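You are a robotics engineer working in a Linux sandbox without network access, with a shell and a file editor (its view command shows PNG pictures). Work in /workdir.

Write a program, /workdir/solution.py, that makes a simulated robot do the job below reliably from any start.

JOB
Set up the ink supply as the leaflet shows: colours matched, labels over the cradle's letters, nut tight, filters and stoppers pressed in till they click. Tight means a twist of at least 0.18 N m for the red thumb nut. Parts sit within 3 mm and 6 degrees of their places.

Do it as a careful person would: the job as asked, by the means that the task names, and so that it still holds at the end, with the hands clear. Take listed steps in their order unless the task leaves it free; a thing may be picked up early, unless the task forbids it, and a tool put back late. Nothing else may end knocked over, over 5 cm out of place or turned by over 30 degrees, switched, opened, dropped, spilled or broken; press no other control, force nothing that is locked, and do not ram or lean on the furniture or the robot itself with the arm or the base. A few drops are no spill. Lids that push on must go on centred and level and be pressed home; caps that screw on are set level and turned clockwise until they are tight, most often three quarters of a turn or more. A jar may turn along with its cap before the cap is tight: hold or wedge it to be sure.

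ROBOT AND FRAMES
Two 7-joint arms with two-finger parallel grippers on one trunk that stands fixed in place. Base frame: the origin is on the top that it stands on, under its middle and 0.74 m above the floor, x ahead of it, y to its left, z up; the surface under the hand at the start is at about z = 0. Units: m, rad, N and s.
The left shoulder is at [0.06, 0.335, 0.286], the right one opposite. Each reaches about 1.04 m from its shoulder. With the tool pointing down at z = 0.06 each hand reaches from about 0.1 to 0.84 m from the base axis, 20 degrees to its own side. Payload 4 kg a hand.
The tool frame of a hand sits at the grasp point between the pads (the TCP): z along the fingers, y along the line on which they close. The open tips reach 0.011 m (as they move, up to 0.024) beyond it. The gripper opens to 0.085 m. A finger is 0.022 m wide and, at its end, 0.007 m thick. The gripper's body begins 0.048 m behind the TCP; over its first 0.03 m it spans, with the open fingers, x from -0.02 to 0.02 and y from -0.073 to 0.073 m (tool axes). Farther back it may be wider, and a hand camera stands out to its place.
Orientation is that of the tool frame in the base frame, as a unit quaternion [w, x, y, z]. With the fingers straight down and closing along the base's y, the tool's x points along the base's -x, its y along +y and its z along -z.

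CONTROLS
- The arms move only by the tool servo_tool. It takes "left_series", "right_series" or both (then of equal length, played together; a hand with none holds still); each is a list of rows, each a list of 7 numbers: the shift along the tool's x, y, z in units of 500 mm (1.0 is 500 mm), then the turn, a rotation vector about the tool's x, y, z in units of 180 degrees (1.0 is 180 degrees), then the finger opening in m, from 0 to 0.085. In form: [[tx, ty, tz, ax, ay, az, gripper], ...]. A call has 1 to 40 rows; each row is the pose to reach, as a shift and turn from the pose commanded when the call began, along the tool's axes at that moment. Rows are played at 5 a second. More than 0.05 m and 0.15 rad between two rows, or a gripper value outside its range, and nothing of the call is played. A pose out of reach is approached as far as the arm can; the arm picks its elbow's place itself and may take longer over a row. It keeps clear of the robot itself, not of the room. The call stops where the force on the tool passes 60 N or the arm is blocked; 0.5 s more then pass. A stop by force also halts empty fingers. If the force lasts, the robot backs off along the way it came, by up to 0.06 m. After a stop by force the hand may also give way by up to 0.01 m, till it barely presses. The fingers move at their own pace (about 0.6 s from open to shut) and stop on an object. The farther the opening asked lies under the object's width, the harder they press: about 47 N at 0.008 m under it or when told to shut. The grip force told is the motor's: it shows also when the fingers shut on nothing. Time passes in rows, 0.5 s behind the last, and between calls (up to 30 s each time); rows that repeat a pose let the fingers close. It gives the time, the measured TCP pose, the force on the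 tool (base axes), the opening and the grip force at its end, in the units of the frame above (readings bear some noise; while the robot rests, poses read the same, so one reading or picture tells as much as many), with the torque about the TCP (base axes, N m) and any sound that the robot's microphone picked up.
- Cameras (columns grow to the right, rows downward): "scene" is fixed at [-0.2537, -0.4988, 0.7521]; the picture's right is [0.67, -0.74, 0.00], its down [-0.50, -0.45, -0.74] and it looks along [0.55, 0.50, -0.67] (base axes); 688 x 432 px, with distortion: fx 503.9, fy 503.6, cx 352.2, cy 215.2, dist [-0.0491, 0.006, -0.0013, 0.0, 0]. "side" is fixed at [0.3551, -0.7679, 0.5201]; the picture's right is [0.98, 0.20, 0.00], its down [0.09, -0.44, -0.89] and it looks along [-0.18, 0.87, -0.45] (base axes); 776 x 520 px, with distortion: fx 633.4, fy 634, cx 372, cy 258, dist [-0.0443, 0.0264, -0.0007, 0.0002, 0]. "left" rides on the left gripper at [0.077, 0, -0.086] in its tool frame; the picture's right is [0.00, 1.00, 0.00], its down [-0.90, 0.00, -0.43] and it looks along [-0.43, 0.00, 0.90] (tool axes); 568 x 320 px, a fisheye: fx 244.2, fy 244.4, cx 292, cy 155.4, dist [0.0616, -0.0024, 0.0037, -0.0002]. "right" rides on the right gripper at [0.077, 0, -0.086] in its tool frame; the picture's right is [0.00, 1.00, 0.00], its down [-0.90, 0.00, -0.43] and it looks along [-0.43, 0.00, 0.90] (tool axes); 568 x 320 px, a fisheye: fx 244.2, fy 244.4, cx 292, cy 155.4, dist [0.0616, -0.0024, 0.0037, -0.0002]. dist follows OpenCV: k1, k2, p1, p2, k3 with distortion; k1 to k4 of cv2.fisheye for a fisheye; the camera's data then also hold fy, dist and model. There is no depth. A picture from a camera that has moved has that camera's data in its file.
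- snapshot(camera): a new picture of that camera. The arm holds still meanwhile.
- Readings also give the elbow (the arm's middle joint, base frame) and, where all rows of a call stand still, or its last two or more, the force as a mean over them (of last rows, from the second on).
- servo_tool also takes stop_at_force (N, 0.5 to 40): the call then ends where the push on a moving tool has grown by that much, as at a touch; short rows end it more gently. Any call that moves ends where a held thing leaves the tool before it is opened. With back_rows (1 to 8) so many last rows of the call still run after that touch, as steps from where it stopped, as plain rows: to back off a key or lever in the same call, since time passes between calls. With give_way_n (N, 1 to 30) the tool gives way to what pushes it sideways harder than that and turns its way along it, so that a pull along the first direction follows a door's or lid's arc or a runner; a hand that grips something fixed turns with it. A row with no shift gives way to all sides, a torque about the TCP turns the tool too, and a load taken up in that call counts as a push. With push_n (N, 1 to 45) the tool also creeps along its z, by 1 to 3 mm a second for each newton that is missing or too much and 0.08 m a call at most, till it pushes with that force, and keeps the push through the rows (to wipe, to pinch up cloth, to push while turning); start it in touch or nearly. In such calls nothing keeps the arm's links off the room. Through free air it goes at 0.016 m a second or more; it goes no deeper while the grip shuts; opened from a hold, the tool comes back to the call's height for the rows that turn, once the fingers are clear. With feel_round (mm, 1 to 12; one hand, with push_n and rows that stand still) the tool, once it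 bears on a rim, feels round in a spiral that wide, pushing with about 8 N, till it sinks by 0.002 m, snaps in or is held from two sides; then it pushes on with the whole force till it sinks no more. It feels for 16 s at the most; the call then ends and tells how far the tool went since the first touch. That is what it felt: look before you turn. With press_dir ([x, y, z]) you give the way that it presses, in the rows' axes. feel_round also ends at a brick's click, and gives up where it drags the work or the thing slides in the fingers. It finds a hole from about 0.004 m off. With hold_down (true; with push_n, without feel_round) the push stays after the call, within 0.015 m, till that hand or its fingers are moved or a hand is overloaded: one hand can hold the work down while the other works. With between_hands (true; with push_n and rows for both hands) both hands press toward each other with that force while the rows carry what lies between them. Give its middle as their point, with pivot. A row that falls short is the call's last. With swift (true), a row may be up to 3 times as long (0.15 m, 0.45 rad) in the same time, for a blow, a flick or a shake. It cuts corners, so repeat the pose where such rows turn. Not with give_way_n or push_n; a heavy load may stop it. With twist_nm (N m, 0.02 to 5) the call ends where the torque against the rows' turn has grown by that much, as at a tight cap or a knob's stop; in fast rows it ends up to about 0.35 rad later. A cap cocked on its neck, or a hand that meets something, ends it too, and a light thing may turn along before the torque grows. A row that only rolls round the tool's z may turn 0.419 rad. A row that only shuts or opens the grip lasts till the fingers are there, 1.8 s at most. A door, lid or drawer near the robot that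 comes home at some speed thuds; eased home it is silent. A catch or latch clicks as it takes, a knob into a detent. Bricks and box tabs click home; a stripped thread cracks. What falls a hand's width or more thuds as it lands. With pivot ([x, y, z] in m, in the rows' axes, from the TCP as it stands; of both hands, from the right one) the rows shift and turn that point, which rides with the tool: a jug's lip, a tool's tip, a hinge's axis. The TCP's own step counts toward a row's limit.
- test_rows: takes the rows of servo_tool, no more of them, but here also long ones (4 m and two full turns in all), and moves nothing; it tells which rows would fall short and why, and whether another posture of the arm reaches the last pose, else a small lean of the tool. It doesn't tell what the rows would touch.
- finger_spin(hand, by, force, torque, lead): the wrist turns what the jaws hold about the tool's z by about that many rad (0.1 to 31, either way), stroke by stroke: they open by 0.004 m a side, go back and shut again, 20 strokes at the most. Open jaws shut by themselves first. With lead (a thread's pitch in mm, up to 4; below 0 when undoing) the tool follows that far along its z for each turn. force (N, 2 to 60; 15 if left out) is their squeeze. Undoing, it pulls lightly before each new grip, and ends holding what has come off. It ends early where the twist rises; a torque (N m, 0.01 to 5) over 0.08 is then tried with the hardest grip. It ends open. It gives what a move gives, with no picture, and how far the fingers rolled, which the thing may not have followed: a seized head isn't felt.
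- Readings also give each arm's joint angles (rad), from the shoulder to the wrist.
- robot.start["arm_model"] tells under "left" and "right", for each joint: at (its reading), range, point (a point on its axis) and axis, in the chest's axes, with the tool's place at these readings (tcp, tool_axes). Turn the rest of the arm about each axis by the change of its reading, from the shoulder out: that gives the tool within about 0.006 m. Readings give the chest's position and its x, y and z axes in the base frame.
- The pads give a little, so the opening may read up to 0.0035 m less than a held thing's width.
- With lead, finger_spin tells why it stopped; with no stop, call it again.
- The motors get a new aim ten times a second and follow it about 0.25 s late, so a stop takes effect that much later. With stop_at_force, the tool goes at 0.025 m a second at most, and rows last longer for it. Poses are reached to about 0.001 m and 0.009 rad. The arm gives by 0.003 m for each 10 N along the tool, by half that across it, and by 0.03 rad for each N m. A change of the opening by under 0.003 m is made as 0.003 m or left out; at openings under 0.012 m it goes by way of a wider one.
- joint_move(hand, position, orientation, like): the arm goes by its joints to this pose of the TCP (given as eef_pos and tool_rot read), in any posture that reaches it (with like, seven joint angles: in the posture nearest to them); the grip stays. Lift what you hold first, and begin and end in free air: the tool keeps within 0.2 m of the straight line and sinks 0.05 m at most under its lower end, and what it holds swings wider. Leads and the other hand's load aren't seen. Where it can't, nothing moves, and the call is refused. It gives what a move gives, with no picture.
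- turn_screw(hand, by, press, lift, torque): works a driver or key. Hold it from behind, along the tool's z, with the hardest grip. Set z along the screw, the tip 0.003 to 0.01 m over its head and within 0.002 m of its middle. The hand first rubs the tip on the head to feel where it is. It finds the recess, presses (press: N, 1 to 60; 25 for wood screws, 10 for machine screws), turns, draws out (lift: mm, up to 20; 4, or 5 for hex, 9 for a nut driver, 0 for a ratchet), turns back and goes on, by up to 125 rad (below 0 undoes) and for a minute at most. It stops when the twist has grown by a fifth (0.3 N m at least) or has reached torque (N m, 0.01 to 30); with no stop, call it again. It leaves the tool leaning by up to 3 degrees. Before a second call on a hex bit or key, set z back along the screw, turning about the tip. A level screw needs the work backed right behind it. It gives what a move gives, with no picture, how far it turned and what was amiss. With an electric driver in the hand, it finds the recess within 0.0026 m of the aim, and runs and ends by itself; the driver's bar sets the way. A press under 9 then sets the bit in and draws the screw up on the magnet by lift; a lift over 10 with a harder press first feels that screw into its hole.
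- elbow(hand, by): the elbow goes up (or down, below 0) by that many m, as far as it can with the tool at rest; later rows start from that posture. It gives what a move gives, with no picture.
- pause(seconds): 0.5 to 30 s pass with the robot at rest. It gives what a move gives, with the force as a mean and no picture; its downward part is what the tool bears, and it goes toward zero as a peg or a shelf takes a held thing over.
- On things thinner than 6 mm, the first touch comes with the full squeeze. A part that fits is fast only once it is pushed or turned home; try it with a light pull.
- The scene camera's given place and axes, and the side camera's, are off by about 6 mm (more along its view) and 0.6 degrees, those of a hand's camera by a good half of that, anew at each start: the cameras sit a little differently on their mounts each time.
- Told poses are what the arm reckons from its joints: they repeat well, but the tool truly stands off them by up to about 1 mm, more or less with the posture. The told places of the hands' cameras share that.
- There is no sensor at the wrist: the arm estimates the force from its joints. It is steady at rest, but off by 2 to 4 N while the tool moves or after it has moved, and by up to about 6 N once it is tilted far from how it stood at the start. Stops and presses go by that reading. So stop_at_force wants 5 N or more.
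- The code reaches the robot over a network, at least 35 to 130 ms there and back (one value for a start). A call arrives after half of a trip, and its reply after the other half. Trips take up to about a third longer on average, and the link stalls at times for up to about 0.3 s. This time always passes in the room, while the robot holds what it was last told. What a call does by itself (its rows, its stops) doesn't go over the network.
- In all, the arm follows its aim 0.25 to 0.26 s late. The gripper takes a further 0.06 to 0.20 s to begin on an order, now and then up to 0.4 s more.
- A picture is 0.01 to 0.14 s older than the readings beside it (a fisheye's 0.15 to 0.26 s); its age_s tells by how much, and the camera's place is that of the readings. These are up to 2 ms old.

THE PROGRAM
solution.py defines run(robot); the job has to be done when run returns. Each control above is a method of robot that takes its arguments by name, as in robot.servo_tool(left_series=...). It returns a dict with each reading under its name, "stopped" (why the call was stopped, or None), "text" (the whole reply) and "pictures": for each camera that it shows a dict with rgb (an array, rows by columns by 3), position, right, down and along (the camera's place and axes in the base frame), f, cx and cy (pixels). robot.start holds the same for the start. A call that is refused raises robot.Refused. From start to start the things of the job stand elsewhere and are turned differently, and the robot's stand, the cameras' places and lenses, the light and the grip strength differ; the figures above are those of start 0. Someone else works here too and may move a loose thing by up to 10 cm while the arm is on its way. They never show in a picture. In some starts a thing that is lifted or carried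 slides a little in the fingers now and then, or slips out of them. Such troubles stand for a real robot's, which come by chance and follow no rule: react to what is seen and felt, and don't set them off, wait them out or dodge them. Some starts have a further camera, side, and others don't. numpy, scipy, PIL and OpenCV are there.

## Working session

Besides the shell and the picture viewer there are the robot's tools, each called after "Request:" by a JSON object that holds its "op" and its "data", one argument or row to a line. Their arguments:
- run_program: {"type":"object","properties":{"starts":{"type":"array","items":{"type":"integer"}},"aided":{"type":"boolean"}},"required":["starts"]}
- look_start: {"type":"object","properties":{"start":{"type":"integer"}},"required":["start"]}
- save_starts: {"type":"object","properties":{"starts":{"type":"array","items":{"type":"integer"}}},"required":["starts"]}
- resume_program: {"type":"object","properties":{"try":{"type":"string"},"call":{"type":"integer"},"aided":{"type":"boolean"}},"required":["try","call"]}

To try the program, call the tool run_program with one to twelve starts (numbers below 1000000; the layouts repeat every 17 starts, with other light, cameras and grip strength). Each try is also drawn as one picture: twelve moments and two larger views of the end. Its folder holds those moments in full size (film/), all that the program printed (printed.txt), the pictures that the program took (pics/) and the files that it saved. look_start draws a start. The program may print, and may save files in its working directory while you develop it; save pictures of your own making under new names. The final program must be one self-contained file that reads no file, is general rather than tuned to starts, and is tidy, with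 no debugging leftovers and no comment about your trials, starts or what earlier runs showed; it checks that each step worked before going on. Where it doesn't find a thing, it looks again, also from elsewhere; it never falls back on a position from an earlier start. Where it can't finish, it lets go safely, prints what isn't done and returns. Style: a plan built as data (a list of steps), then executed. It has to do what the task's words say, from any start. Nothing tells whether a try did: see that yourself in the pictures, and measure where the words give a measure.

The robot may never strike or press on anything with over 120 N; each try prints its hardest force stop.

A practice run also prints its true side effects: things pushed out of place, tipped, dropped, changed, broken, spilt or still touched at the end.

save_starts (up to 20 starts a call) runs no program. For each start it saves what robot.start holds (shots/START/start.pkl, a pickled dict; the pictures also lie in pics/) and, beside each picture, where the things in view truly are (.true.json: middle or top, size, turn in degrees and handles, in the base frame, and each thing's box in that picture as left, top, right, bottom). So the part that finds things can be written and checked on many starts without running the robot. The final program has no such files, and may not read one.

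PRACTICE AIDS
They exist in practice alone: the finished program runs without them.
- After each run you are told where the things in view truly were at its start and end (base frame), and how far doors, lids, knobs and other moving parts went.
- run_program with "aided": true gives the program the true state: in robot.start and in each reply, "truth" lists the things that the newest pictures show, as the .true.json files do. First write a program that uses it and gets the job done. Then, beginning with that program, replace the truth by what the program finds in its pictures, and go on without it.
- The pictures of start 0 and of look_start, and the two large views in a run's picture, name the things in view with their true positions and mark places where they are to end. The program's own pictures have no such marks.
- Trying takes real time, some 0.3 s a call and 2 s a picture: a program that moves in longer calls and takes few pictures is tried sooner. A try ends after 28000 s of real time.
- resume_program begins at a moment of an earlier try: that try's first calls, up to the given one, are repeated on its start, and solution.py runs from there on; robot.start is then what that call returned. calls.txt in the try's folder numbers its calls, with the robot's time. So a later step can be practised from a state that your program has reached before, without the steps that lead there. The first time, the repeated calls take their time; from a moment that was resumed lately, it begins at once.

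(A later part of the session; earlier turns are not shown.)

```bash
cd /workdir && ls && wc -l src/*.py dev/*.py && cat src/a_head.py src/b_shapes.py
```

```text
dev
pics
runs
shots
solution.py
src
start0
tmp
truth_all.txt
   236 src/a_head.py
   103 src/b_shapes.py
   311 src/c_vision.py
   155 src/d_arm.py
   114 src/e_bench.py
   171 src/f_pilot.py
   138 src/g_grips.py
    92 dev/base0.py
     4 dev/build.py
    27 dev/cam.py
    10 dev/dbg.py
    30 dev/exp1.py
    31 dev/exp2.py
    46 dev/expbase.py
    44 dev/fake.py
    14 dev/load.py
    24 dev/m1.py
    63 dev/m2.py
    43 dev/m3.py
    17 dev/m4.py
    21 dev/m5.py
    14 dev/m6.py
    15 dev/m7.py
    70 dev/measure.py
    11 dev/mont.py
    17 dev/t1.py
    16 dev/t10.py
    11 dev/t11.py
    12 dev/t2.py
     8 dev/t3.py
     3 dev/t4.py
    10 dev/t5.py
    33 dev/t6.py
     7 dev/t7.py
     5 dev/t8.py
     3 dev/t9.py
    31 dev/trace.py
  1960 total
"""Set up the ink supply: tanks, clamp bar, thumb nut, air filters, stoppers."""
import itertools
from dataclasses import dataclass
from functools import cached_property, lru_cache

import cv2
import numpy as np
from scipy.linalg import block_diag
from scipy.spatial import ConvexHull
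from scipy.spatial.transform import Rotation

MM = 0.001
DEG = np.pi / 180
X, Y, Z = np.eye(3)
HANDS = ("left", "right")


class Trouble(Exception):
    """A move or a look did not go as meant; the step may be tried again."""


# ---------------------------------------------------------------- geometry

def unit(v):
    v = np.asarray(v, float)
    return v / np.maximum(np.linalg.norm(v, axis=-1, keepdims=True), 1e-12)


def turn(rotvec):
    return Rotation.from_rotvec(rotvec).as_matrix()


def rotvec(R):
    return Rotation.from_matrix(R).as_rotvec()


def angle(a, b):
    return float(np.arccos(np.clip(unit(a) @ unit(b), -1, 1)))


def swing(a, b):
    """The shortest turn that takes direction a to direction b."""
    axis = np.cross(a, b)
    if np.linalg.norm(axis) < 1e-9:
        axis = np.cross(a, X if abs(a[0]) < 0.9 else Y)
    return turn(unit(axis) * angle(a, b))


class Pose:
    """A rigid frame: axes R, origin p.  `a @ b` chains frames, `a(points)` maps points."""

    def __init__(self, R=None, p=(0, 0, 0)):
        self.R = np.eye(3) if R is None else np.array(R, float)
        self.p = np.array(p, float)

    def __matmul__(self, other):
        return Pose(self.R @ other.R, self(other.p))

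    def __call__(self, points):
        return np.asarray(points) @ self.R.T + self.p

    def inv(self):
        return Pose(self.R.T, -self.R.T @ self.p)

    def shifted(self, by):
        return Pose(self.R, self.p + by)

    def turned(self, by):
        """Turned about its own origin by a rotation vector of the parent frame."""
        return Pose(turn(by) @ self.R, self.p)

    def gap(self, other):
        return np.linalg.norm(other.p - self.p), np.linalg.norm(rotvec(self.R.T @ other.R))

    @property
    def yaw(self):
        return np.arctan2(self.R[1, 0], self.R[0, 0])


def upright(p, yaw=0.0):
    return Pose(turn(Z * yaw), p)


def spins(count):
    return [upright((0, 0, 0), 2 * np.pi * k / count) for k in range(count)]


class Solids:
    """Boxes and cylinders (round about their own z), for sight lines and clearances."""

    def __init__(self, R=(), c=(), half=(), round_=()):
        self.R = np.reshape(R, (-1, 3, 3))
        self.c = np.reshape(c, (-1, 3))
        self.half = np.reshape(half, (-1, 3))
        self.round = np.array(round_, bool)

    def __add__(self, other):
        return Solids(np.r_[self.R, other.R], np.r_[self.c, other.c],
                      np.r_[self.half, other.half], np.r_[self.round, other.round])

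    def placed(self, pose):
        return Solids(pose.R @ self.R, pose(self.c), self.half, self.round)

    def grown(self, by):
        return Solids(self.R, self.c, self.half + by, self.round)

    def near(self, point, radius):
        gap = np.abs(self._local(point)[:, 0]) - self.half
        keep = np.linalg.norm(np.maximum(gap, 0), axis=1) < radius
        return Solids(self.R[keep], self.c[keep], self.half[keep], self.round[keep])

    def _local(self, points):
        return (np.reshape(points, (1, -1, 3)) - self.c[:, None]) @ self.R

    def distance(self, points):
        """Signed distance of each point from the nearest solid."""
        if not len(self.c):
            return np.ones(len(points))
        q = np.abs(self._local(points))
        q[self.round, :, 0] = np.hypot(q[self.round, :, 0], q[self.round, :, 1])
        q[self.round, :, 1] = 0
        q -= self.half[:, None]
        outside = np.sqrt((np.maximum(q, 0) ** 2).sum(2))
        return (outside + np.minimum(q.max(2), 0)).min(0)

    def hide(self, eye, points):
        """Which points lie behind a solid, seen from the eye."""
        o = self._local(eye)
        d = self._local(points) - o + 1e-12
        a, b = (-self.half[:, None] - o) / d, (self.half[:, None] - o) / d
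        enter, leave = np.minimum(a, b).max(2), np.maximum(a, b).min(2)
        dd, od = (d[..., :2] ** 2).sum(2), (o[..., :2] * d[..., :2]).sum(2)
        disc = od ** 2 - dd * ((o[..., :2] ** 2).sum(2) - self.half[:, :1] ** 2)
        root, ring = np.sqrt(np.maximum(disc, 0)), self.round[:, None]
        enter = np.where(ring, np.maximum(enter, (-od - root) / dd), enter)
        leave = np.where(ring, np.minimum(leave, (-od + root) / dd), leave)
        return ((enter < leave) & (enter < 1) & (leave > 0)).any(0)

    def skins(self, step, faces=True):
        """For each solid, points spread over its faces, or else only along its edges."""
        out = []
        for R, c, half, ring in zip(self.R, self.c, self.half, self.round):
            counts = np.maximum(np.ceil(2 * half / step).astype(int) + 1, [5 * ring, 5 * ring, 0])
            g = np.stack(np.meshgrid(*[np.linspace(-1, 1, n) for n in counts]), -1).reshape(-1, 3)
            g = g[(np.abs(g) > 0.999).sum(1) >= (1 if faces else 2)]
            if ring:
                g[:, :2] = unit(g[:, :2]) * np.abs(g[:, :2]).max(1, keepdims=True)
            out.append((g * half) @ R.T + c)
        return out

    def skin(self, step, faces=True):
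        return np.concatenate(self.skins(step, faces))


def box(xs, ys, zs):
    """A box between the given limits, in millimetres."""
    lim = np.array([xs, ys, zs], float) * MM
    return Solids(np.eye(3), lim.mean(1), np.ptp(lim, axis=1) / 2, [False])


def cylinder(x, y, radius, zs):
    solid = box((x - radius, x + radius), (y - radius, y + radius), zs)
    return Solids(solid.R, solid.c, solid.half, [True])


def beam(a, b, width, depth, round_=False):
    """A bar from a to b, `width` across along x as far as it can be; in millimetres."""
    a, b = np.array(a, float), np.array(b, float)
    half = np.array([width, depth, np.linalg.norm(b - a)]) / 2
    return Solids(swing(Z, b - a), (a + b) / 2 * MM, half * MM, [round_])


class Shape:
    """A part's solids and the edges that a camera sees on it (built in millimetres)."""

    def __init__(self, step):
        self.step = step
        self.solids = Solids()
        self.points, self.tangents = np.zeros((0, 3)), np.zeros((0, 3))
        self.flanks = []

    def _add(self, points, tangents):
        self.points = np.r_[self.points, points * MM]
        self.tangents = np.r_[self.tangents, np.broadcast_to(unit(tangents), points.shape)]

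    def line(self, a, b):
        a, b = np.array(a, float), np.array(b, float)
        n = int(np.clip(np.linalg.norm(b - a) / self.step, 1, 40))
        self._add(a + (np.arange(n)[:, None] + 0.75) / (n + 0.5) * (b - a), b - a)

    def loop(self, corners):
        for a, b in zip(corners, corners[1:] + corners[:1]):
            self.line(a, b)

    def rectangle(self, xs, ys, z):
        self.loop([(xs[i], ys[j], z) for i, j in ((0, 0), (1, 0), (1, 1), (0, 1))])

    def ring(self, x, y, radius, z):
        n = max(16, int(2 * np.pi * radius / self.step))
        t = np.arange(n) * 2 * np.pi / n
        self._add(np.c_[x + radius * np.cos(t), y + radius * np.sin(t), 0 * t + z],
                  np.c_[-np.sin(t), np.cos(t), 0 * t])

    def block(self, xs, ys, zs, foot=True):
        self.solids += box(xs, ys, zs)
        for z in zs if foot else zs[1:]:
            self.rectangle(xs, ys, z)
        for x, y in itertools.product(xs, ys):
            self.line((x, y, zs[0]), (x, y, zs[1]))

    def lathe(self, profile, x=0.0, y=0.0, rims=None):
        """A turned piece from (radius, z) pairs; `rims` picks those that show as rings."""
        for (r0, z0), (r1, z1) in zip(profile, profile[1:]):
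            self.solids += cylinder(x, y, min(r0, r1), (z0, z1))
            n = max(1, int((z1 - z0) / self.step))
            for t in (np.arange(n) + 0.75) / (n + 0.5):
                self.flanks.append([x, y, z0 + t * (z1 - z0), r0 + t * (r1 - r0), (r1 - r0) / (z1 - z0)])
        for k in range(len(profile)) if rims is None else rims:
            self.ring(x, y, *profile[k])

    def edges(self, eye):
        """Points and tangents of all edges, with the outlines of turned pieces from this eye."""
        points, tangents = [self.points], [self.tangents]
        if self.flanks:
            f = np.array(self.flanks)
            centre, radius, slope = f[:, :3] * MM, f[:, 3] * MM, f[:, 4]
            d = eye - centre
            cosine = (radius + slope * d[:, 2]) / np.maximum(np.hypot(d[:, 0], d[:, 1]), 1e-9)
            ok = np.abs(cosine) < 0.9
            for side in (-1, 1):
                t = np.arctan2(d[ok, 1], d[ok, 0]) + side * np.arccos(cosine[ok])
                out = np.c_[np.cos(t), np.sin(t), 0 * t]
                points.append(centre[ok] + radius[ok, None] * out)
                tangents.append(unit(Z + slope[ok, None] * out))
        return np.concatenate(points), np.concatenate(tangents)


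# ---------------------------------------------------------------- the kit and the hand (mm)

SLOT_X = {"cyan": -72.3, "magenta": -34.15, "yellow": 34.15, "black": 72.3}
SLOT_FLOOR, CRADLE_TOP, POST_TOP = 12, 44.5, 117
TANK_HEIGHT, PORT_HEIGHT, PORT_Y = 84, 12, 15.7
BOARD_TOP = 9 * MM


def board_shape():
    """The kit board with its rack and the rests for the bar; x runs away from the robot."""
    s = Shape(8)
    s.block((-140, 140), (-310, 310), (0, 9), foot=False)
    s.block((-108, -12), (-296, -130), (9, 19), foot=False)
    for y in (-276, -234, -192, -150):
        s.ring(-30, y, 2.9, 19)
        s.ring(-90, y, 4.3, 19)
    for y in (-246, -174):
        s.solids += box((94, 126), (y - 4, y + 4), (9, 18))
    return s


def cradle_shape():
    """Origin under the middle; the letters face -y."""
    s = Shape(3)
    s.block((-105, 105), (-45, 45), (0, 10), foot=False)
    s.block((-98.5, 98.5), (-31.15, 31.15), (10, CRADLE_TOP), foot=False)
    for x in SLOT_X.values():
        s.rectangle((x - 15.7, x + 15.7), (-24.7, 24.7), CRADLE_TOP)
    s.lathe([(6, CRADLE_TOP), (6, 93)], rims=[1])
    s.lathe([(2.9, 93), (2.9, POST_TOP)], rims=[])
    return s


def tank_shape():
    """Origin in the middle of the body; the label and the wide port are at -y."""
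    s, top = Shape(2.5), TANK_HEIGHT / 2
    s.block((-14.9, 14.9), (-23.9, 23.9), (-top, top - 0.2))
    for y, outer, bore in ((-PORT_Y, 6.7, 4.75), (PORT_Y, 5.3, 3.3)):
        s.lathe([(outer, top), (outer, top + PORT_HEIGHT)], y=y, rims=[1])
        s.ring(0, y, bore, top + PORT_HEIGHT)
    s.loop([(x, -24, z) for x, z in ((-12.3, -4.5), (12.3, -4.5), (12.3, 37.5), (-12.3, 37.5))])
    return s


def bar_shape():
    s = Shape(4)
    s.block((-90, 90), (-7, 7), (-5, 5))
    for z in (-5, 5):
        s.ring(0, 0, 3.5, z)
    return s


def nut_shape():
    s = Shape(2)
    s.lathe([(13.6, -8), (13.6, 7.5)], rims=[0])
    s.solids += cylinder(0, 0, 13, (-8, 8))
    for z, radius in itertools.product((-8, 8), (3, 13.1)):
        s.ring(0, 0, radius, z)
    return s


def filter_shape():
    """Origin in the body; the longer, chamfered spigot at -z goes into the tank."""
    s = Shape(1)
    s.lathe([(8, -5), (8, 5)])
    s.lathe([(2.75, 5), (2.75, 11.15)], rims=[1])
    s.lathe([(1.5, -12), (2.75, -10.7), (2.75, -5)], rims=[0])
    return s


def stopper_shape():
    """Origin in the head; the plug is at -z."""
    s = Shape(1)
    s.lathe([(7.1, -6), (7.1, 5.3), (6.4, 6)], rims=[0, 2])
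    s.lathe([(2.8, -13), (4, -11.2), (4, -6)], rims=[0])
    return s


def tip_reach(opening):
    """How far the finger tips stand out beyond the TCP (m)."""
    return np.sqrt(0.0564 ** 2 - (opening / 2 - 0.006) ** 2) - 0.032


def finger_solids(opening):
    """The pads with their backing, and the links that carry them, in the tool frame."""
    y, tip = opening / MM / 2, tip_reach(opening) / MM
    knuckle = (0, 66, -66 - 0.62 * y)
    pad = box((-11, 11), (y, y + 7), (tip - 38, tip)) + box((-8, 8), (y + 7, y + 13), (tip - 44, tip - 7))
    links = (box((-14, 14), (y + 2, y + 31), (tip - 58, tip - 42))
             + beam((0, y + 25, tip - 50), knuckle, 28, 14) + beam((0, 30, -88), knuckle, 18, 14)
             + beam((0, y + 7, tip - 44), (0, 13, -82), 39, 12))
    mirror = upright((0, 0, 0), np.pi)
    return pad + pad.placed(mirror), links + links.placed(mirror)


PALM = box((-16, 16), (-38, 38), (-106, -49))
WRIST = (cylinder(0, 0, 39, (-200, -104)) + cylinder(0, 0, 47, (-350, -200))
         + box((-57, -30), (-14, 14), (-123, -84)) + box((30, 82), (-48, 48), (-168, -138))
         + beam((80, 0, -88), (93, 0, -116), 28, 28) + beam((35, 0, -125), (78, 0, -107), 10, 10))
CAMERA_MOUNT = Pose(Rotation.from_matrix([[0, -0.9031, -0.4294], [1, 0, 0], [0, -0.4294, 0.9031]]).as_matrix(),
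                    (0.0768, 0, -0.0858))
```

```bash
cd /workdir && cat src/c_vision.py
```

```text
# ---------------------------------------------------------------- seeing

class Lens:
    """What is learnt about one hand camera: how it sits on its mount, and its colour cast."""

    def __init__(self):
        self.error = np.zeros(6)
        self.gains = None

    @property
    def correction(self):
        return Pose(turn(self.error[3:]), self.error[:3])


class View:
    """One picture of a hand camera."""

    def __init__(self, picture, lens, opening):
        self.lens, self.opening = lens, opening
        self.rgb = np.asarray(picture["rgb"], np.uint8)
        axes = np.array([picture["right"], picture["down"], picture["along"]]).T
        self.told = Pose(Rotation.from_matrix(axes).as_matrix(), picture["position"])
        self.tool = self.told @ CAMERA_MOUNT.inv()
        self.focal = np.array([picture["f"], picture["fy"]])
        self.centre = np.array([picture["cx"], picture["cy"]])
        self.bend = np.r_[np.asarray(picture["dist"])[3::-1], 1]
        pads, links = finger_solids(opening)
        self.fingers = (pads.grown(0.8 * MM) + (links + PALM).grown(2.5 * MM)).placed(self.tool)
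        self.smooth = cv2.GaussianBlur(self.rgb.astype(np.float32), (0, 0), 0.7)
        rough = np.linalg.norm(self.smooth[:, 1:] - self.smooth[:, :-1], axis=2)
        self.grain = float(np.median(rough[:, 100:-100]))
        lit = cv2.blur(self.smooth.max(2), (5, 5)) > 12
        rows, columns = np.indices(lit.shape)
        radius = np.hypot(columns - self.centre[0], rows - self.centre[1])
        self.inside = radius < np.percentile(radius[lit], 99.9) - 8

    @property
    def camera(self):
        return self.told @ self.lens.correction

    def project(self, points):
        c = self.camera.inv()(points)
        r = np.hypot(c[..., 0], c[..., 1]) + 1e-12
        theta = np.minimum(np.arctan2(r, c[..., 2]), 1.6)
        scale = theta * np.polyval(self.bend, theta ** 2) / r
        return c[..., :2] * scale[..., None] * self.focal + self.centre

    def slopes(self, points, normals):
        """Pixels that each point moves along its normal for a metre along each base axis."""
        uv = self.project(points)
        return np.stack([((self.project(points + 1e-5 * a) - uv) * normals).sum(-1) / 1e-5 for a in (X, Y, Z)], -1)

    def ray(self, uv):
        xy = (np.asarray(uv) - self.centre) / self.focal
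        theta = bent = np.linalg.norm(xy) + 1e-12
        for _ in range(8):
            theta = bent / np.polyval(self.bend, theta ** 2)
        return self.camera.R @ np.r_[xy / bent * np.sin(theta), np.cos(theta)]

    def on_level(self, uv, z):
        ray, eye = self.ray(uv), self.camera.p
        return eye + ray * (z - eye[2]) / min(ray[2], -1e-3)

    def pixel_size(self, point):
        return np.linalg.norm(point - self.camera.p) / self.focal[0]

    def sample(self, image, uv):
        uv = np.asarray(uv, np.float32).reshape(-1, np.shape(uv)[-2], 2)
        return cv2.remap(image.astype(np.float32, copy=False), uv[..., 0], uv[..., 1], cv2.INTER_LINEAR)

    def sees(self, points, screens=None):
        uv = self.project(points)
        size = np.array(self.inside.shape[::-1])
        pixel = np.clip(uv, 0, size - 1).astype(int)
        framed = ((uv > 4) & (uv < size - 5)).all(-1) & self.inside[pixel[:, 1], pixel[:, 0]]
        solids = self.fingers if screens is None else self.fingers + screens
        return framed & ~solids.hide(self.camera.p, points)

    def shadow(self, solids):
        """The pixels that the solids cover."""
        mask = np.zeros(self.inside.shape, np.uint8)
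        for points in solids.skins(0.04, faces=False):
            if (self.camera.inv()(points)[:, 2] > 0).any():
                cv2.fillConvexPoly(mask, cv2.convexHull(np.round(self.project(points)).astype(np.int32)), 1)
        return mask > 0

    @cached_property
    def clear(self):
        return self.inside & ~self.shadow(self.fingers)

    @cached_property
    def balanced(self):
        """Colours with the cast taken out, judged by the grey things that fill most of a wide view."""
        if self.lens.gains is None:
            pixels = self.smooth[self.clear]
            pixels = pixels[pixels.mean(1) > np.median(pixels.mean(1))]
            cast = np.median(pixels / pixels.mean(1, keepdims=True), axis=0)
            self.lens.gains = (1 / cast).astype(np.float32)
        return self.smooth * self.lens.gains

    def coloured(self, colour):
        """The pixels that may belong to a thing of this colour."""
        hue, vivid, bright = cv2.split(cv2.cvtColor(self.balanced, cv2.COLOR_RGB2HSV))
        if colour in HUES:
            middle, spread, low, high = HUES[colour]
            mask = (np.abs((hue - middle + 180) % 360 - 180) < spread) & (vivid > low) & (vivid <= high) & (bright > 28)
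        else:
            around = cv2.medianBlur(np.clip(bright, 0, 255).astype(np.uint8), 121).astype(np.float32)
            grey = self.balanced.min(2)
            if colour == "black":
                mask = (bright < 0.62 * around) & (vivid < 0.24)
            else:
                mask = (grey > 1.02 * around) & (vivid < 0.24)
        return mask & self.clear

    def blobs(self, colour, veil=None):
        """The pixel lists of all patches of this colour outside the veil."""
        mask = self.coloured(colour) if veil is None else self.coloured(colour) & ~veil
        count, labels, stats, _ = cv2.connectedComponentsWithStats(mask.astype(np.uint8))
        return [np.argwhere(labels == k)[:, ::-1].astype(float) for k in range(1, count) if stats[k, 4] >= 8]

    def plan_view(self, image, z, xs, ys):
        """The image laid flat on the level z, rows along x and columns along y."""
        grid = np.stack(np.meshgrid(xs, ys, [z], indexing="ij"), -1)[:, :, 0]
        uv = self.project(grid)
        return self.sample(image, uv), self.sample(self.clear, uv) > 0.99


# hue and its spread in degrees, least and most saturation
HUES = {"cyan": (197, 16, 0.42, 1), "magenta": (329, 17, 0.33, 1), "yellow": (52, 10, 0.55, 1),
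        "red": (2, 12, 0.48, 1), "brown": (27, 16, 0.2, 0.62)}


def find_edges(view, shape, pose, screens, reach):
    """For each visible edge point of the shape, the nearest colour step across it in the picture."""
    eye = pose.inv()(view.camera.p)
    points, tangents = shape.edges(eye)
    own = shape.solids.grown(-0.05 * MM).hide(eye, points + unit(eye - points) * 0.3 * MM)
    keep = ~own & view.sees(pose(points), screens)
    points, tangents = pose(points[keep]), tangents[keep] @ pose.R.T
    if not len(points):
        return points, np.zeros((0, 2)), np.zeros(0), np.zeros(0)
    uv = view.project(points)
    along = unit(view.project(points + 1e-4 * tangents) - uv)
    normals = along[:, ::-1] * [-1, 1]
    steps = np.arange(-reach - 1, reach + 1.01, 0.5)
    line = uv[:, None] + steps[:, None] * normals[:, None]
    profile = sum(view.sample(view.smooth, line + k * along[:, None]) for k in (-0.9, 0, 0.9)) / 3
    rise, steps = np.linalg.norm(profile[:, 2:] - profile[:, :-2], axis=2), steps[1:-1]
    left, here, right = rise[:, :-2], rise[:, 1:-1], rise[:, 2:]
    merit = np.sqrt(here) * np.exp(-(steps[1:-1] / reach) ** 2) * ((here >= left) & (here >= right))
    best = np.arange(len(uv)), merit.argmax(1)
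    bend = np.minimum(left[best] - 2 * here[best] + right[best], -1e-6)
    offsets = steps[1:-1][best[1]] + np.clip(0.25 * (left[best] - right[best]) / bend, -0.5, 0.5)
    strength = np.clip((here[best] - 1.5 * view.grain - 0.5) / (8 + 2 * view.grain), 0, 1) * (merit[best] > 0)
    return points, normals, offsets, strength


@dataclass
class Fit:
    pose: Pose
    support: float      # share of the visible edges that the pictures bear out
    count: int          # how many edge points were visible


def freedom(shift, tilt, axes=np.eye(3)):
    """How firmly a fit is tied to its first guess: leeway in mm and degrees along the given axes."""
    leeway = np.r_[np.broadcast_to(shift, 3) * MM, np.broadcast_to(tilt, 3) * DEG]
    frame = np.kron(np.eye(2), axes)
    return frame @ np.diag(leeway ** -2.0) @ frame.T


def robust_step(rows, offsets, strength, scale, stiffness, drift):
    """Least squares with outliers played down, and a spring back to the first guess."""
    step = np.zeros(rows.shape[1])
    for width in (2 * scale, scale, scale, scale):
        weight = strength / (1 + ((offsets - rows @ step) / width) ** 2) ** 2 / 0.6 ** 2
        weighted = rows.T * weight
        step = np.linalg.solve(weighted @ rows + stiffness, weighted @ offsets - stiffness @ drift)
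    return step


def refine(shape, guess, views, stiffness, screens=None, reaches=(5, 3.5, 2.5, 2, 2), start=None):
    """Move the shape until its edges lie on the edges in the pictures."""
    pose = start or guess
    for reach in reaches:
        rows, offsets, strengths = [], [], []
        for view in views:
            points, normals, offset, strength = find_edges(view, shape, pose, screens, reach)
            slope = view.slopes(points, normals)
            rows.append(np.c_[slope, np.cross(points - pose.p, slope)])
            offsets.append(offset)
            strengths.append(strength)
        rows, offsets, strengths = map(np.concatenate, (rows, offsets, strengths))
        drift = np.r_[pose.p - guess.p, rotvec(pose.R @ guess.R.T)]
        step = robust_step(rows, offsets, strengths, 0.35 * reach, stiffness, drift)
        pose = pose.shifted(step[:3]).turned(step[3:])
    borne_out = np.sqrt(strengths) * np.exp(-((offsets - rows @ step) / 0.8) ** 2)
    return Fit(pose, float(borne_out.sum() / (len(offsets) + 5)), len(offsets))


def calibrate(lens, views, things):
    """Find how the camera sits on its mount from views of things that stand still on the table.

    `things` lists (shape, pose, screens); the improved poses are returned.  The unknowns are the
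    mount's error, each thing's shift and turn, and the arm's own small error in each view."""
    stiffness = block_diag(freedom(3, 0.4), *[freedom((30, 30, 0.3), (0.03, 0.03, 5))] * len(things),
                           *[freedom(0.5, 0.07)] * len(views))
    state = np.r_[lens.error, np.zeros(len(stiffness) - 6)].reshape(-1, 6)
    for reach in (8, 6, 4, 3, 8, 6, 4, 3, 5, 3, 2, 2):
        rows, offsets, strengths = [], [], []
        for (k, (shape, pose, screens)), (v, view) in itertools.product(enumerate(things, 1), enumerate(views, 1)):
            lens.error = state[0] + state[-v]
            pose = pose.shifted(state[k, :3]).turned(state[k, 3:])
            points, normals, offset, strength = find_edges(view, shape, pose, screens, reach)
            slope = view.slopes(points, normals)
            row = np.zeros((len(points), *state.shape))
            row[:, 0] = row[:, -v] = -np.c_[slope @ view.told.R, np.cross(points - view.camera.p, slope) @ view.told.R]
            row[:, k] = np.c_[slope, np.cross(points - pose.p, slope)]
            rows.append(row.reshape(len(points), state.size))
            offsets.append(offset)
            strengths.append(strength)
        step = robust_step(*map(np.concatenate, (rows, offsets, strengths)), 0.35 * reach, stiffness, state.ravel())
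        state = state + step.reshape(-1, 6)
    lens.error = state[0]
    return [pose.shifted(s[:3]).turned(s[3:]) for (_, pose, _), s in zip(things, state[1:])]


def outline_guesses(shape, attitudes, views, blobs, centre):
    """Poses, best first, whose convex outlines match the patches in the views."""
    corners = shape.solids.skin(1, faces=False)
    corners = corners[ConvexHull(corners).vertices]
    t = np.arange(20) * np.pi / 10
    directions = np.c_[np.cos(t), np.sin(t)]
    extents = np.concatenate([(blob @ directions.T).max(0) + 0.4 for blob in blobs])
    R = np.array(attitudes)
    p = centre - R @ (corners.max(0) + corners.min(0)) / 2
    for round_ in range(9):
        points = corners @ R.transpose(0, 2, 1) + p[:, None]
        rows, reached = [], []
        for view in views:
            spans = view.project(points) @ directions.T
            touching = np.take_along_axis(points, spans.argmax(1)[..., None], 1)
            slope = view.slopes(touching, directions)
            rows.append(np.concatenate([slope, np.cross(touching - p[:, None], slope)], 2))
            reached.append(spans.max(1))
        rows, misses = np.concatenate(rows, 1), extents - np.concatenate(reached, 1)
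        weighted = rows.transpose(0, 2, 1) / (1 + np.abs(misses[:, None]) / 2)
        damping = freedom(15, 0.5 if round_ == 0 else 7)
        step = np.linalg.solve(weighted @ rows + damping, weighted @ misses[..., None])[..., 0]
        p, R = p + step[:, :3], turn(step[:, 3:]) @ R
    return [Pose(R[k], p[k]) for k in np.argsort(np.log1p(np.abs(misses)).mean(1))]


def meet(views, pixels):
    """The point nearest to the sight lines through the pixels."""
    across = [np.eye(3) - np.outer(view.ray(uv), view.ray(uv)) for view, uv in zip(views, pixels)]
    return np.linalg.solve(sum(across) + 1e-9 * np.eye(3), sum(a @ v.camera.p for a, v in zip(across, views)))


def find_board(views):
    """The kit board: a brown oblong of known size with no brown round it."""
    cell = 0.005
    xs, ys = np.arange(-0.1, 0.9, cell), np.arange(-1.1, 1.1, cell)
    flat = [view.plan_view(view.coloured("brown"), BOARD_TOP, xs, ys) for view in views]
    seen = sum(valid.astype(np.float32) for _, valid in flat)
    brown = (sum(image * valid for image, valid in flat) / np.maximum(seen, 1) - 0.35) * (seen > 0)
    inner, outer = (cv2.boxFilter(brown.astype(np.float32), -1, (int(0.62 / cell) + k, int(0.28 / cell) + k),
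                                  normalize=False) for k in (0, 16))
    merit = 3 * inner - 2 * outer
    i, j = np.unravel_index(merit.argmax(), merit.shape)
    fit = refine(BOARD, upright((xs[i], ys[j], 0)), views, freedom((20, 20, 0.1), (0.02, 0.02, 3)),
                 reaches=(8, 6, 4, 3, 2, 2))
    return fit if inner[i, j] > 0.15 * 0.62 * 0.28 / cell ** 2 and fit.support > 0.2 else None


def cradle_guesses(views, board):
    """Poses at which the empty cradle's top, light with four dark slots, matches the views."""
    cell = 0.002
    xs, ys = board.p[0] + np.arange(-0.32, 0.32, cell), board.p[1] + np.arange(-0.45, 0.45, cell)
    flat = [view.plan_view(np.log(view.balanced.min(2) + 10), BOARD_TOP + CRADLE_TOP * MM, xs, ys) for view in views]
    grid = np.stack(np.meshgrid(*[np.arange(-54, 55) * cell / MM] * 2, indexing="ij"), -1)
    found = []
    for yaw in np.arange(0, 180, 4) * DEG:
        x, y = np.abs(np.moveaxis(grid @ turn(Z * yaw)[:2, :2], -1, 0))
        slots = (y < 24.7) & (np.minimum(np.abs(x - SLOT_X["yellow"]), np.abs(x - SLOT_X["black"])) < 15.7)
        top = (x < 98.5) & (y < 31.15) & ~slots
        rim = (x < 104) & (y < 36) & ~top & ~slots
        pattern = (top / top.sum() - 0.7 * slots / slots.sum() - 0.3 * rim / rim.sum()).astype(np.float32)
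        merit = np.max([cv2.filter2D(image, -1, pattern)
                        - 5 * cv2.filter2D((~valid).astype(np.float32), -1, np.abs(pattern))
                        for image, valid in flat], 0)
        i, j = np.unravel_index(merit.argmax(), merit.shape)
        found.append((merit[i, j], upright((xs[i], ys[j], BOARD_TOP), yaw)))
    return [pose for _, pose in sorted(found, key=lambda item: -item[0])[:5]]


def letter_votes(cradle, views):
    """How much of the cradle's cyan, magenta and yellow squares shows where this pose has them."""
    votes = 0.0
    for view, colour in itertools.product(views, ("cyan", "magenta", "yellow")):
        square = [(SLOT_X[colour] + x, -31.3, z) for x in (-11, -6, 0, 6, 11) for z in (19, 24, 30, 36, 40)]
        points = cradle(np.array(square) * MM)
        facing = -unit(view.camera.p - points[12]) @ cradle.R[:, 1] > 0.15
        votes += facing * (view.sample(view.coloured(colour), view.project(points))[0] * view.sees(points)).mean()
    return votes


BOARD, CRADLE = board_shape(), cradle_shape()
```

```bash
cd /workdir && cat src/d_arm.py src/e_bench.py
```

```text
# ---------------------------------------------------------------- the arms

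OPEN = 0.085
DOWN = np.diag([-1.0, 1.0, -1.0])


def zyz(R):
    """Both ways of making up each turn from turns about z, y and z."""
    first, last = np.arctan2(R[:, 1, 2], R[:, 0, 2]), np.arctan2(R[:, 2, 1], -R[:, 2, 0])
    middle = np.arccos(np.clip(R[:, 2, 2], -1, 1))
    return np.c_[first, middle, last], np.c_[first + np.pi, -middle, last + np.pi]


def between(a, b, share):
    return Pose(a.R @ turn(share * rotvec(a.R.T @ b.R)), a.p + share * (b.p - a.p))


class Chain:
    """The joints of one arm."""

    def __init__(self, start, hand):
        model = start["arm_model"][hand]
        chest = Pose(np.array(start["chest axes"]).T, start["chest position"])
        self.at, self.limits = np.array(model["at"]), np.array(model["range"]).T
        self.points, self.axes = chest(model["point"]), unit(np.array(model["axis"]) @ chest.R.T)
        self.tool = chest @ Pose(Rotation.from_matrix(np.array(model["tool_axes"]).T).as_matrix(), model["tcp"])
        points, axes, self.raised = self.place(np.zeros(7))
        self.signs = np.sign([axis @ (Z, Y)[j % 2] for j, axis in enumerate(axes)])
        self.shoulder = np.r_[points[0, :2], points[1, 2]]
        self.lengths = np.diff(np.r_[points[1::2, 2], self.raised.p[2]])

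    def place(self, q):
        """The joints' places and axes and the tool's pose at these joint angles."""
        frame, points, axes = Pose(), [], []
        for point, axis, R in zip(self.points, self.axes, turn(self.axes * (q - self.at)[:, None])):
            points.append(frame(point))
            axes.append(frame.R @ axis)
            frame = frame @ Pose(R, point - R @ point)
        return np.array(points), np.array(axes), frame @ self.tool

    def postures(self, pose):
        """Joint angles, near enough for planning, that reach the pose with the elbow up; and their strain."""
        upper, fore, hand = self.lengths
        span = pose.p - hand * pose.R[:, 2] - self.shoulder
        reach, ahead = np.linalg.norm(span), unit(span)
        if not upper - fore + 0.05 < reach < upper + fore - 0.03:
            return np.zeros((0, 7)), np.zeros(0)
        swivel = np.linspace(-0.9, 0.9, 19)
        lift = np.arccos((upper ** 2 + reach ** 2 - fore ** 2) / (2 * upper * reach))
        bend = np.arccos((reach ** 2 - upper ** 2 - fore ** 2) / (2 * upper * fore))
        side = unit(np.cross(Z, ahead))
        R = turn(swivel[:, None] * ahead) @ np.c_[np.cross(side, ahead), side, ahead] @ turn(-lift * Y)
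        wrists = zyz((R @ turn(bend * Y)).transpose(0, 2, 1) @ pose.R @ self.raised.R.T)
        q = np.concatenate([np.c_[a, 0 * swivel + bend, b] for a in zyz(R) for b in wrists])
        q = (q * self.signs + np.pi) % (2 * np.pi) - np.pi
        slack = np.minimum(q - self.limits[0], self.limits[1] - q)
        slack[:, 5] = np.minimum(slack[:, 5], np.abs(q[:, 5]))
        strain = 1.5 * np.tile(swivel, 4) ** 2 + 12 * (np.maximum(0.5 - slack, 0) ** 2).sum(1) + 0.1 * q[:, 2] ** 2
        strain += 4 * max(1.2 - bend, 0) ** 2
        keep = slack.min(1) > 0.15
        return q[keep], strain[keep]

    def follow(self, q, a, b):
        """The joint angles with which a straight move from a to b would end, or None if it cannot be made."""
        distance, turning = a.gap(b)
        for share in np.linspace(0, 1, 2 + int(max(distance / 0.05, turning / 0.15)))[1:]:
            options, strain = self.postures(between(a, b, share))
            jumps = np.linalg.norm(options - q, axis=1)
            if not len(options) or jumps.min() > 0.6:
                return None
            q = options[np.argmin(jumps + 0.1 * strain)]
        return q

    def stages(self, a, b):
        """The stops that cut a sweep from joint angles a to b into legs on which the tool goes nearly straight."""
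        tools = np.array([self.place(q)[2].p for q in np.linspace(a, b, 9)])
        way, offsets = unit(tools[-1] - tools[0]), tools - tools[0]
        straying = np.linalg.norm(offsets - np.outer(offsets @ way, way), axis=1).max()
        if straying < 0.16 and min(tools[0, 2], tools[-1, 2]) - tools[:, 2].min() < 0.035:
            return []
        middle = (a + b) / 2
        return self.stages(a, middle) + [(self.place(middle)[2], middle)] + self.stages(middle, b)

    def limbs(self, q):
        """Solids round the whole arm at these joint angles."""
        points, _, tool = self.place(q)
        corners = np.array([self.shoulder * [1, 1, 0], self.shoulder, points[3], points[5], tool.p]) / MM
        return sum((beam(a, b, 120, 120, True).grown([0, 0, 0.03]) for a, b in zip(corners, corners[1:])), Solids())


class Link:
    """The line to the robot, with its newest readings."""

    def __init__(self, robot):
        self.robot, self.readings = robot, robot.start

    def call(self, control, **arguments):
        try:
            self.readings = getattr(self.robot, control)(**arguments)
        except self.robot.Refused as refusal:
            raise Trouble(f"{control} was refused: {refusal}") from None
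        return self.readings


class Arm:
    """One arm with its hand and camera."""

    def __init__(self, link, hand):
        self.link, self.hand = link, hand
        self.chain, self.lens = Chain(link.readings, hand), Lens()
        self.opening = OPEN
        self.load = None        # the part in the fingers
        self.hold = None        # its pose in the tool frame

    def read(self, name):
        return np.array(self.link.readings[f"{self.hand}_{name}"])

    @property
    def pose(self):
        return Pose(Rotation.from_quat(np.roll(self.read("tool_rot"), -1)).as_matrix(), self.read("eef_pos"))

    @property
    def joints(self):
        return self.read("joint angles")

    @property
    def width(self):
        return float(self.read("gripper_width"))

    def glide(self, target, opening=None, stride=0.04, rest=0, **options):
        """A straight move; `rest` adds rows that stand still at the end."""
        self.opening = self.opening if opening is None else float(np.clip(opening, 0, OPEN))
        move = self.pose.inv() @ target
        shift, turning = move.p, rotvec(move.R)
        count = int(np.clip(max(np.linalg.norm(shift) / stride, np.linalg.norm(turning) / 0.14), 0, 39 - rest)) + 1
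        shares = np.minimum(np.arange(1, count + rest + 1) / count, 1)
        rows = [[*(share * shift / 0.5).tolist(), *(share * turning / np.pi).tolist(), self.opening] for share in shares]
        return self.link.call("servo_tool", **{f"{self.hand}_series": rows}, **options)

    def shift(self, by, **options):
        return self.glide(self.pose.shifted(by), **options)

    def grip(self, opening, rest=1):
        return self.glide(self.pose, opening, rest=rest)

    def sweep(self, target, posture):
        """A move by the joints, through free air."""
        quaternion = np.roll(Rotation.from_matrix(target.R).as_quat(), 1)
        return self.link.call("joint_move", hand=self.hand, position=target.p.tolist(),
                              orientation=quaternion.tolist(), like=posture.tolist())

    def look(self):
        picture = self.link.robot.snapshot(camera=self.hand)["pictures"][self.hand]
        return View(picture, self.lens, min(self.width, OPEN))

# ---------------------------------------------------------------- what stands where

@dataclass(eq=False)
class Kind:
    """One sort of part.  Lengths are in metres along its own z, from its origin."""
    shape: Shape
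    foot: float             # its lower end
    depth: float            # how far it goes in, from the first touch to its seat
    round: bool = False     # whether any turn about its z is as good as another
    radius: float = 0.0     # of the piece that the fingers take, if it is a plug
    half: float = 0.0       # half the length of that piece


TANK = Kind(tank_shape(), -42 * MM, (CRADLE_TOP - SLOT_FLOOR) * MM)
BAR = Kind(bar_shape(), -5 * MM, 21 * MM)
NUT = Kind(nut_shape(), -8 * MM, 11 * MM, True)
FILTER = Kind(filter_shape(), -12 * MM, 7 * MM, True, 8 * MM, 5 * MM)
STOPPER = Kind(stopper_shape(), -13 * MM, 7 * MM, True, 7.1 * MM, 6 * MM)


@dataclass(eq=False)
class Part:
    name: str
    kind: Kind
    colour: str
    pose: Pose = None       # where it was last seen; None while it is lost or carried
    fitted: bool = False


class Body:
    """Solids together with points on them, so that gaps can be measured from either side."""

    def __init__(self, solids, points):
        self.solids, self.points = solids, points

    def __add__(self, other):
        return Body(self.solids + other.solids, np.r_[self.points, other.points])

    def placed(self, pose):
        return Body(self.solids.placed(pose), pose(self.points))

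    def gap(self, other):
        """The least distance from a smaller body, as far as it is under a few centimetres."""
        low, high = other.points.min(0) - 0.04, other.points.max(0) + 0.04
        points = self.points[((self.points > low) & (self.points < high)).all(1)]
        near = self.solids.near((low + high) / 2, np.linalg.norm(high - low) / 2)
        return min(near.distance(other.points).min(), other.solids.distance(points).min(initial=1))


def body(solids, step=0.008, faces=False):
    return Body(solids, solids.skin(step, faces))


@lru_cache(None)
def shape_body(shape):
    return body(shape.solids, 0.012)


@lru_cache(None)
def finger_body(opening_mm):
    pads, links = finger_solids(opening_mm * MM)
    return body(pads, 0.006) + body((links + PALM).grown(2 * MM), 0.02)


WRIST_BODY = body(WRIST.grown(8 * MM), 0.035, faces=True)
TRUNK = (cylinder(0, 0, 70, (0, 80)) + box((-130, 90), (-40, 40), (70, 125)) + beam((0, 0, 115), (-100, 0, 550), 60, 60, True)
         + cylinder(60, 330, 58, (0, 450)) + cylinder(60, -330, 58, (0, 450)))
TABLE = box((-1000, 1500), (-1500, 1500), (-500, 0))
# What shares the table with the board, from the board's middle: two trays, the leaflet's stand, the walls.
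NEIGHBOURS = (box((-155, 110), (384, 410), (0, 72)) + box((-155, 110), (410, 710), (0, 125))
              + box((-175, 95), (-790, -468), (0, 110))
              + box((145, 400), (-340, 340), (0, 10)) + beam((245, 0, -70), (460, 0, 225), 236, 680)
              + box((390, 600), (-1500, 1500), (0, 1500)) + box((-1000, 600), (-1200, -980), (0, 1500)))


class Bench:
    """The kit on the table, as far as it has been seen."""

    def __init__(self):
        self.board = None
        self.cradle = None
        self.parts = []

    def things(self, but=None):
        """The shape and pose of everything of the kit that has been found."""
        found = [(BOARD, self.board), (CRADLE, self.cradle)]
        found += [(part.kind.shape, part.pose) for part in self.parts if part is not but]
        return [(shape, pose) for shape, pose in found if pose is not None]

    def room(self):
        return TRUNK if self.board is None else TRUNK + NEIGHBOURS.placed(upright(self.board.p))

    def screens(self, but=None, cradle=True):
        """What may hide an edge from a camera."""
        solids = [shape.solids.placed(pose) for shape, pose in self.things(but)[1:] if cradle or shape is not CRADLE]
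        return sum(solids, TRUNK)

    def obstacles(self, but=None):
        fixed = Body(TABLE + self.room(), TRUNK.skin(0.03, faces=False))
        return sum((shape_body(shape).placed(pose) for shape, pose in self.things(but)), fixed)

    def move_cradle(self, pose):
        """Note the cradle's new place; what is fitted to it goes along."""
        for part in self.parts:
            if part.fitted:
                part.pose = pose @ self.cradle.inv() @ part.pose
        self.cradle = pose

    def level(self, point):
        """The height of the table, board or rack under a point."""
        column = np.array([[*point[:2], z] for z in (18.5 * MM, 8.5 * MM)])
        inside = BOARD.solids.placed(self.board).distance(column) < 0
        return 19 * MM if inside[0] else BOARD_TOP if inside[1] else 0.0
```

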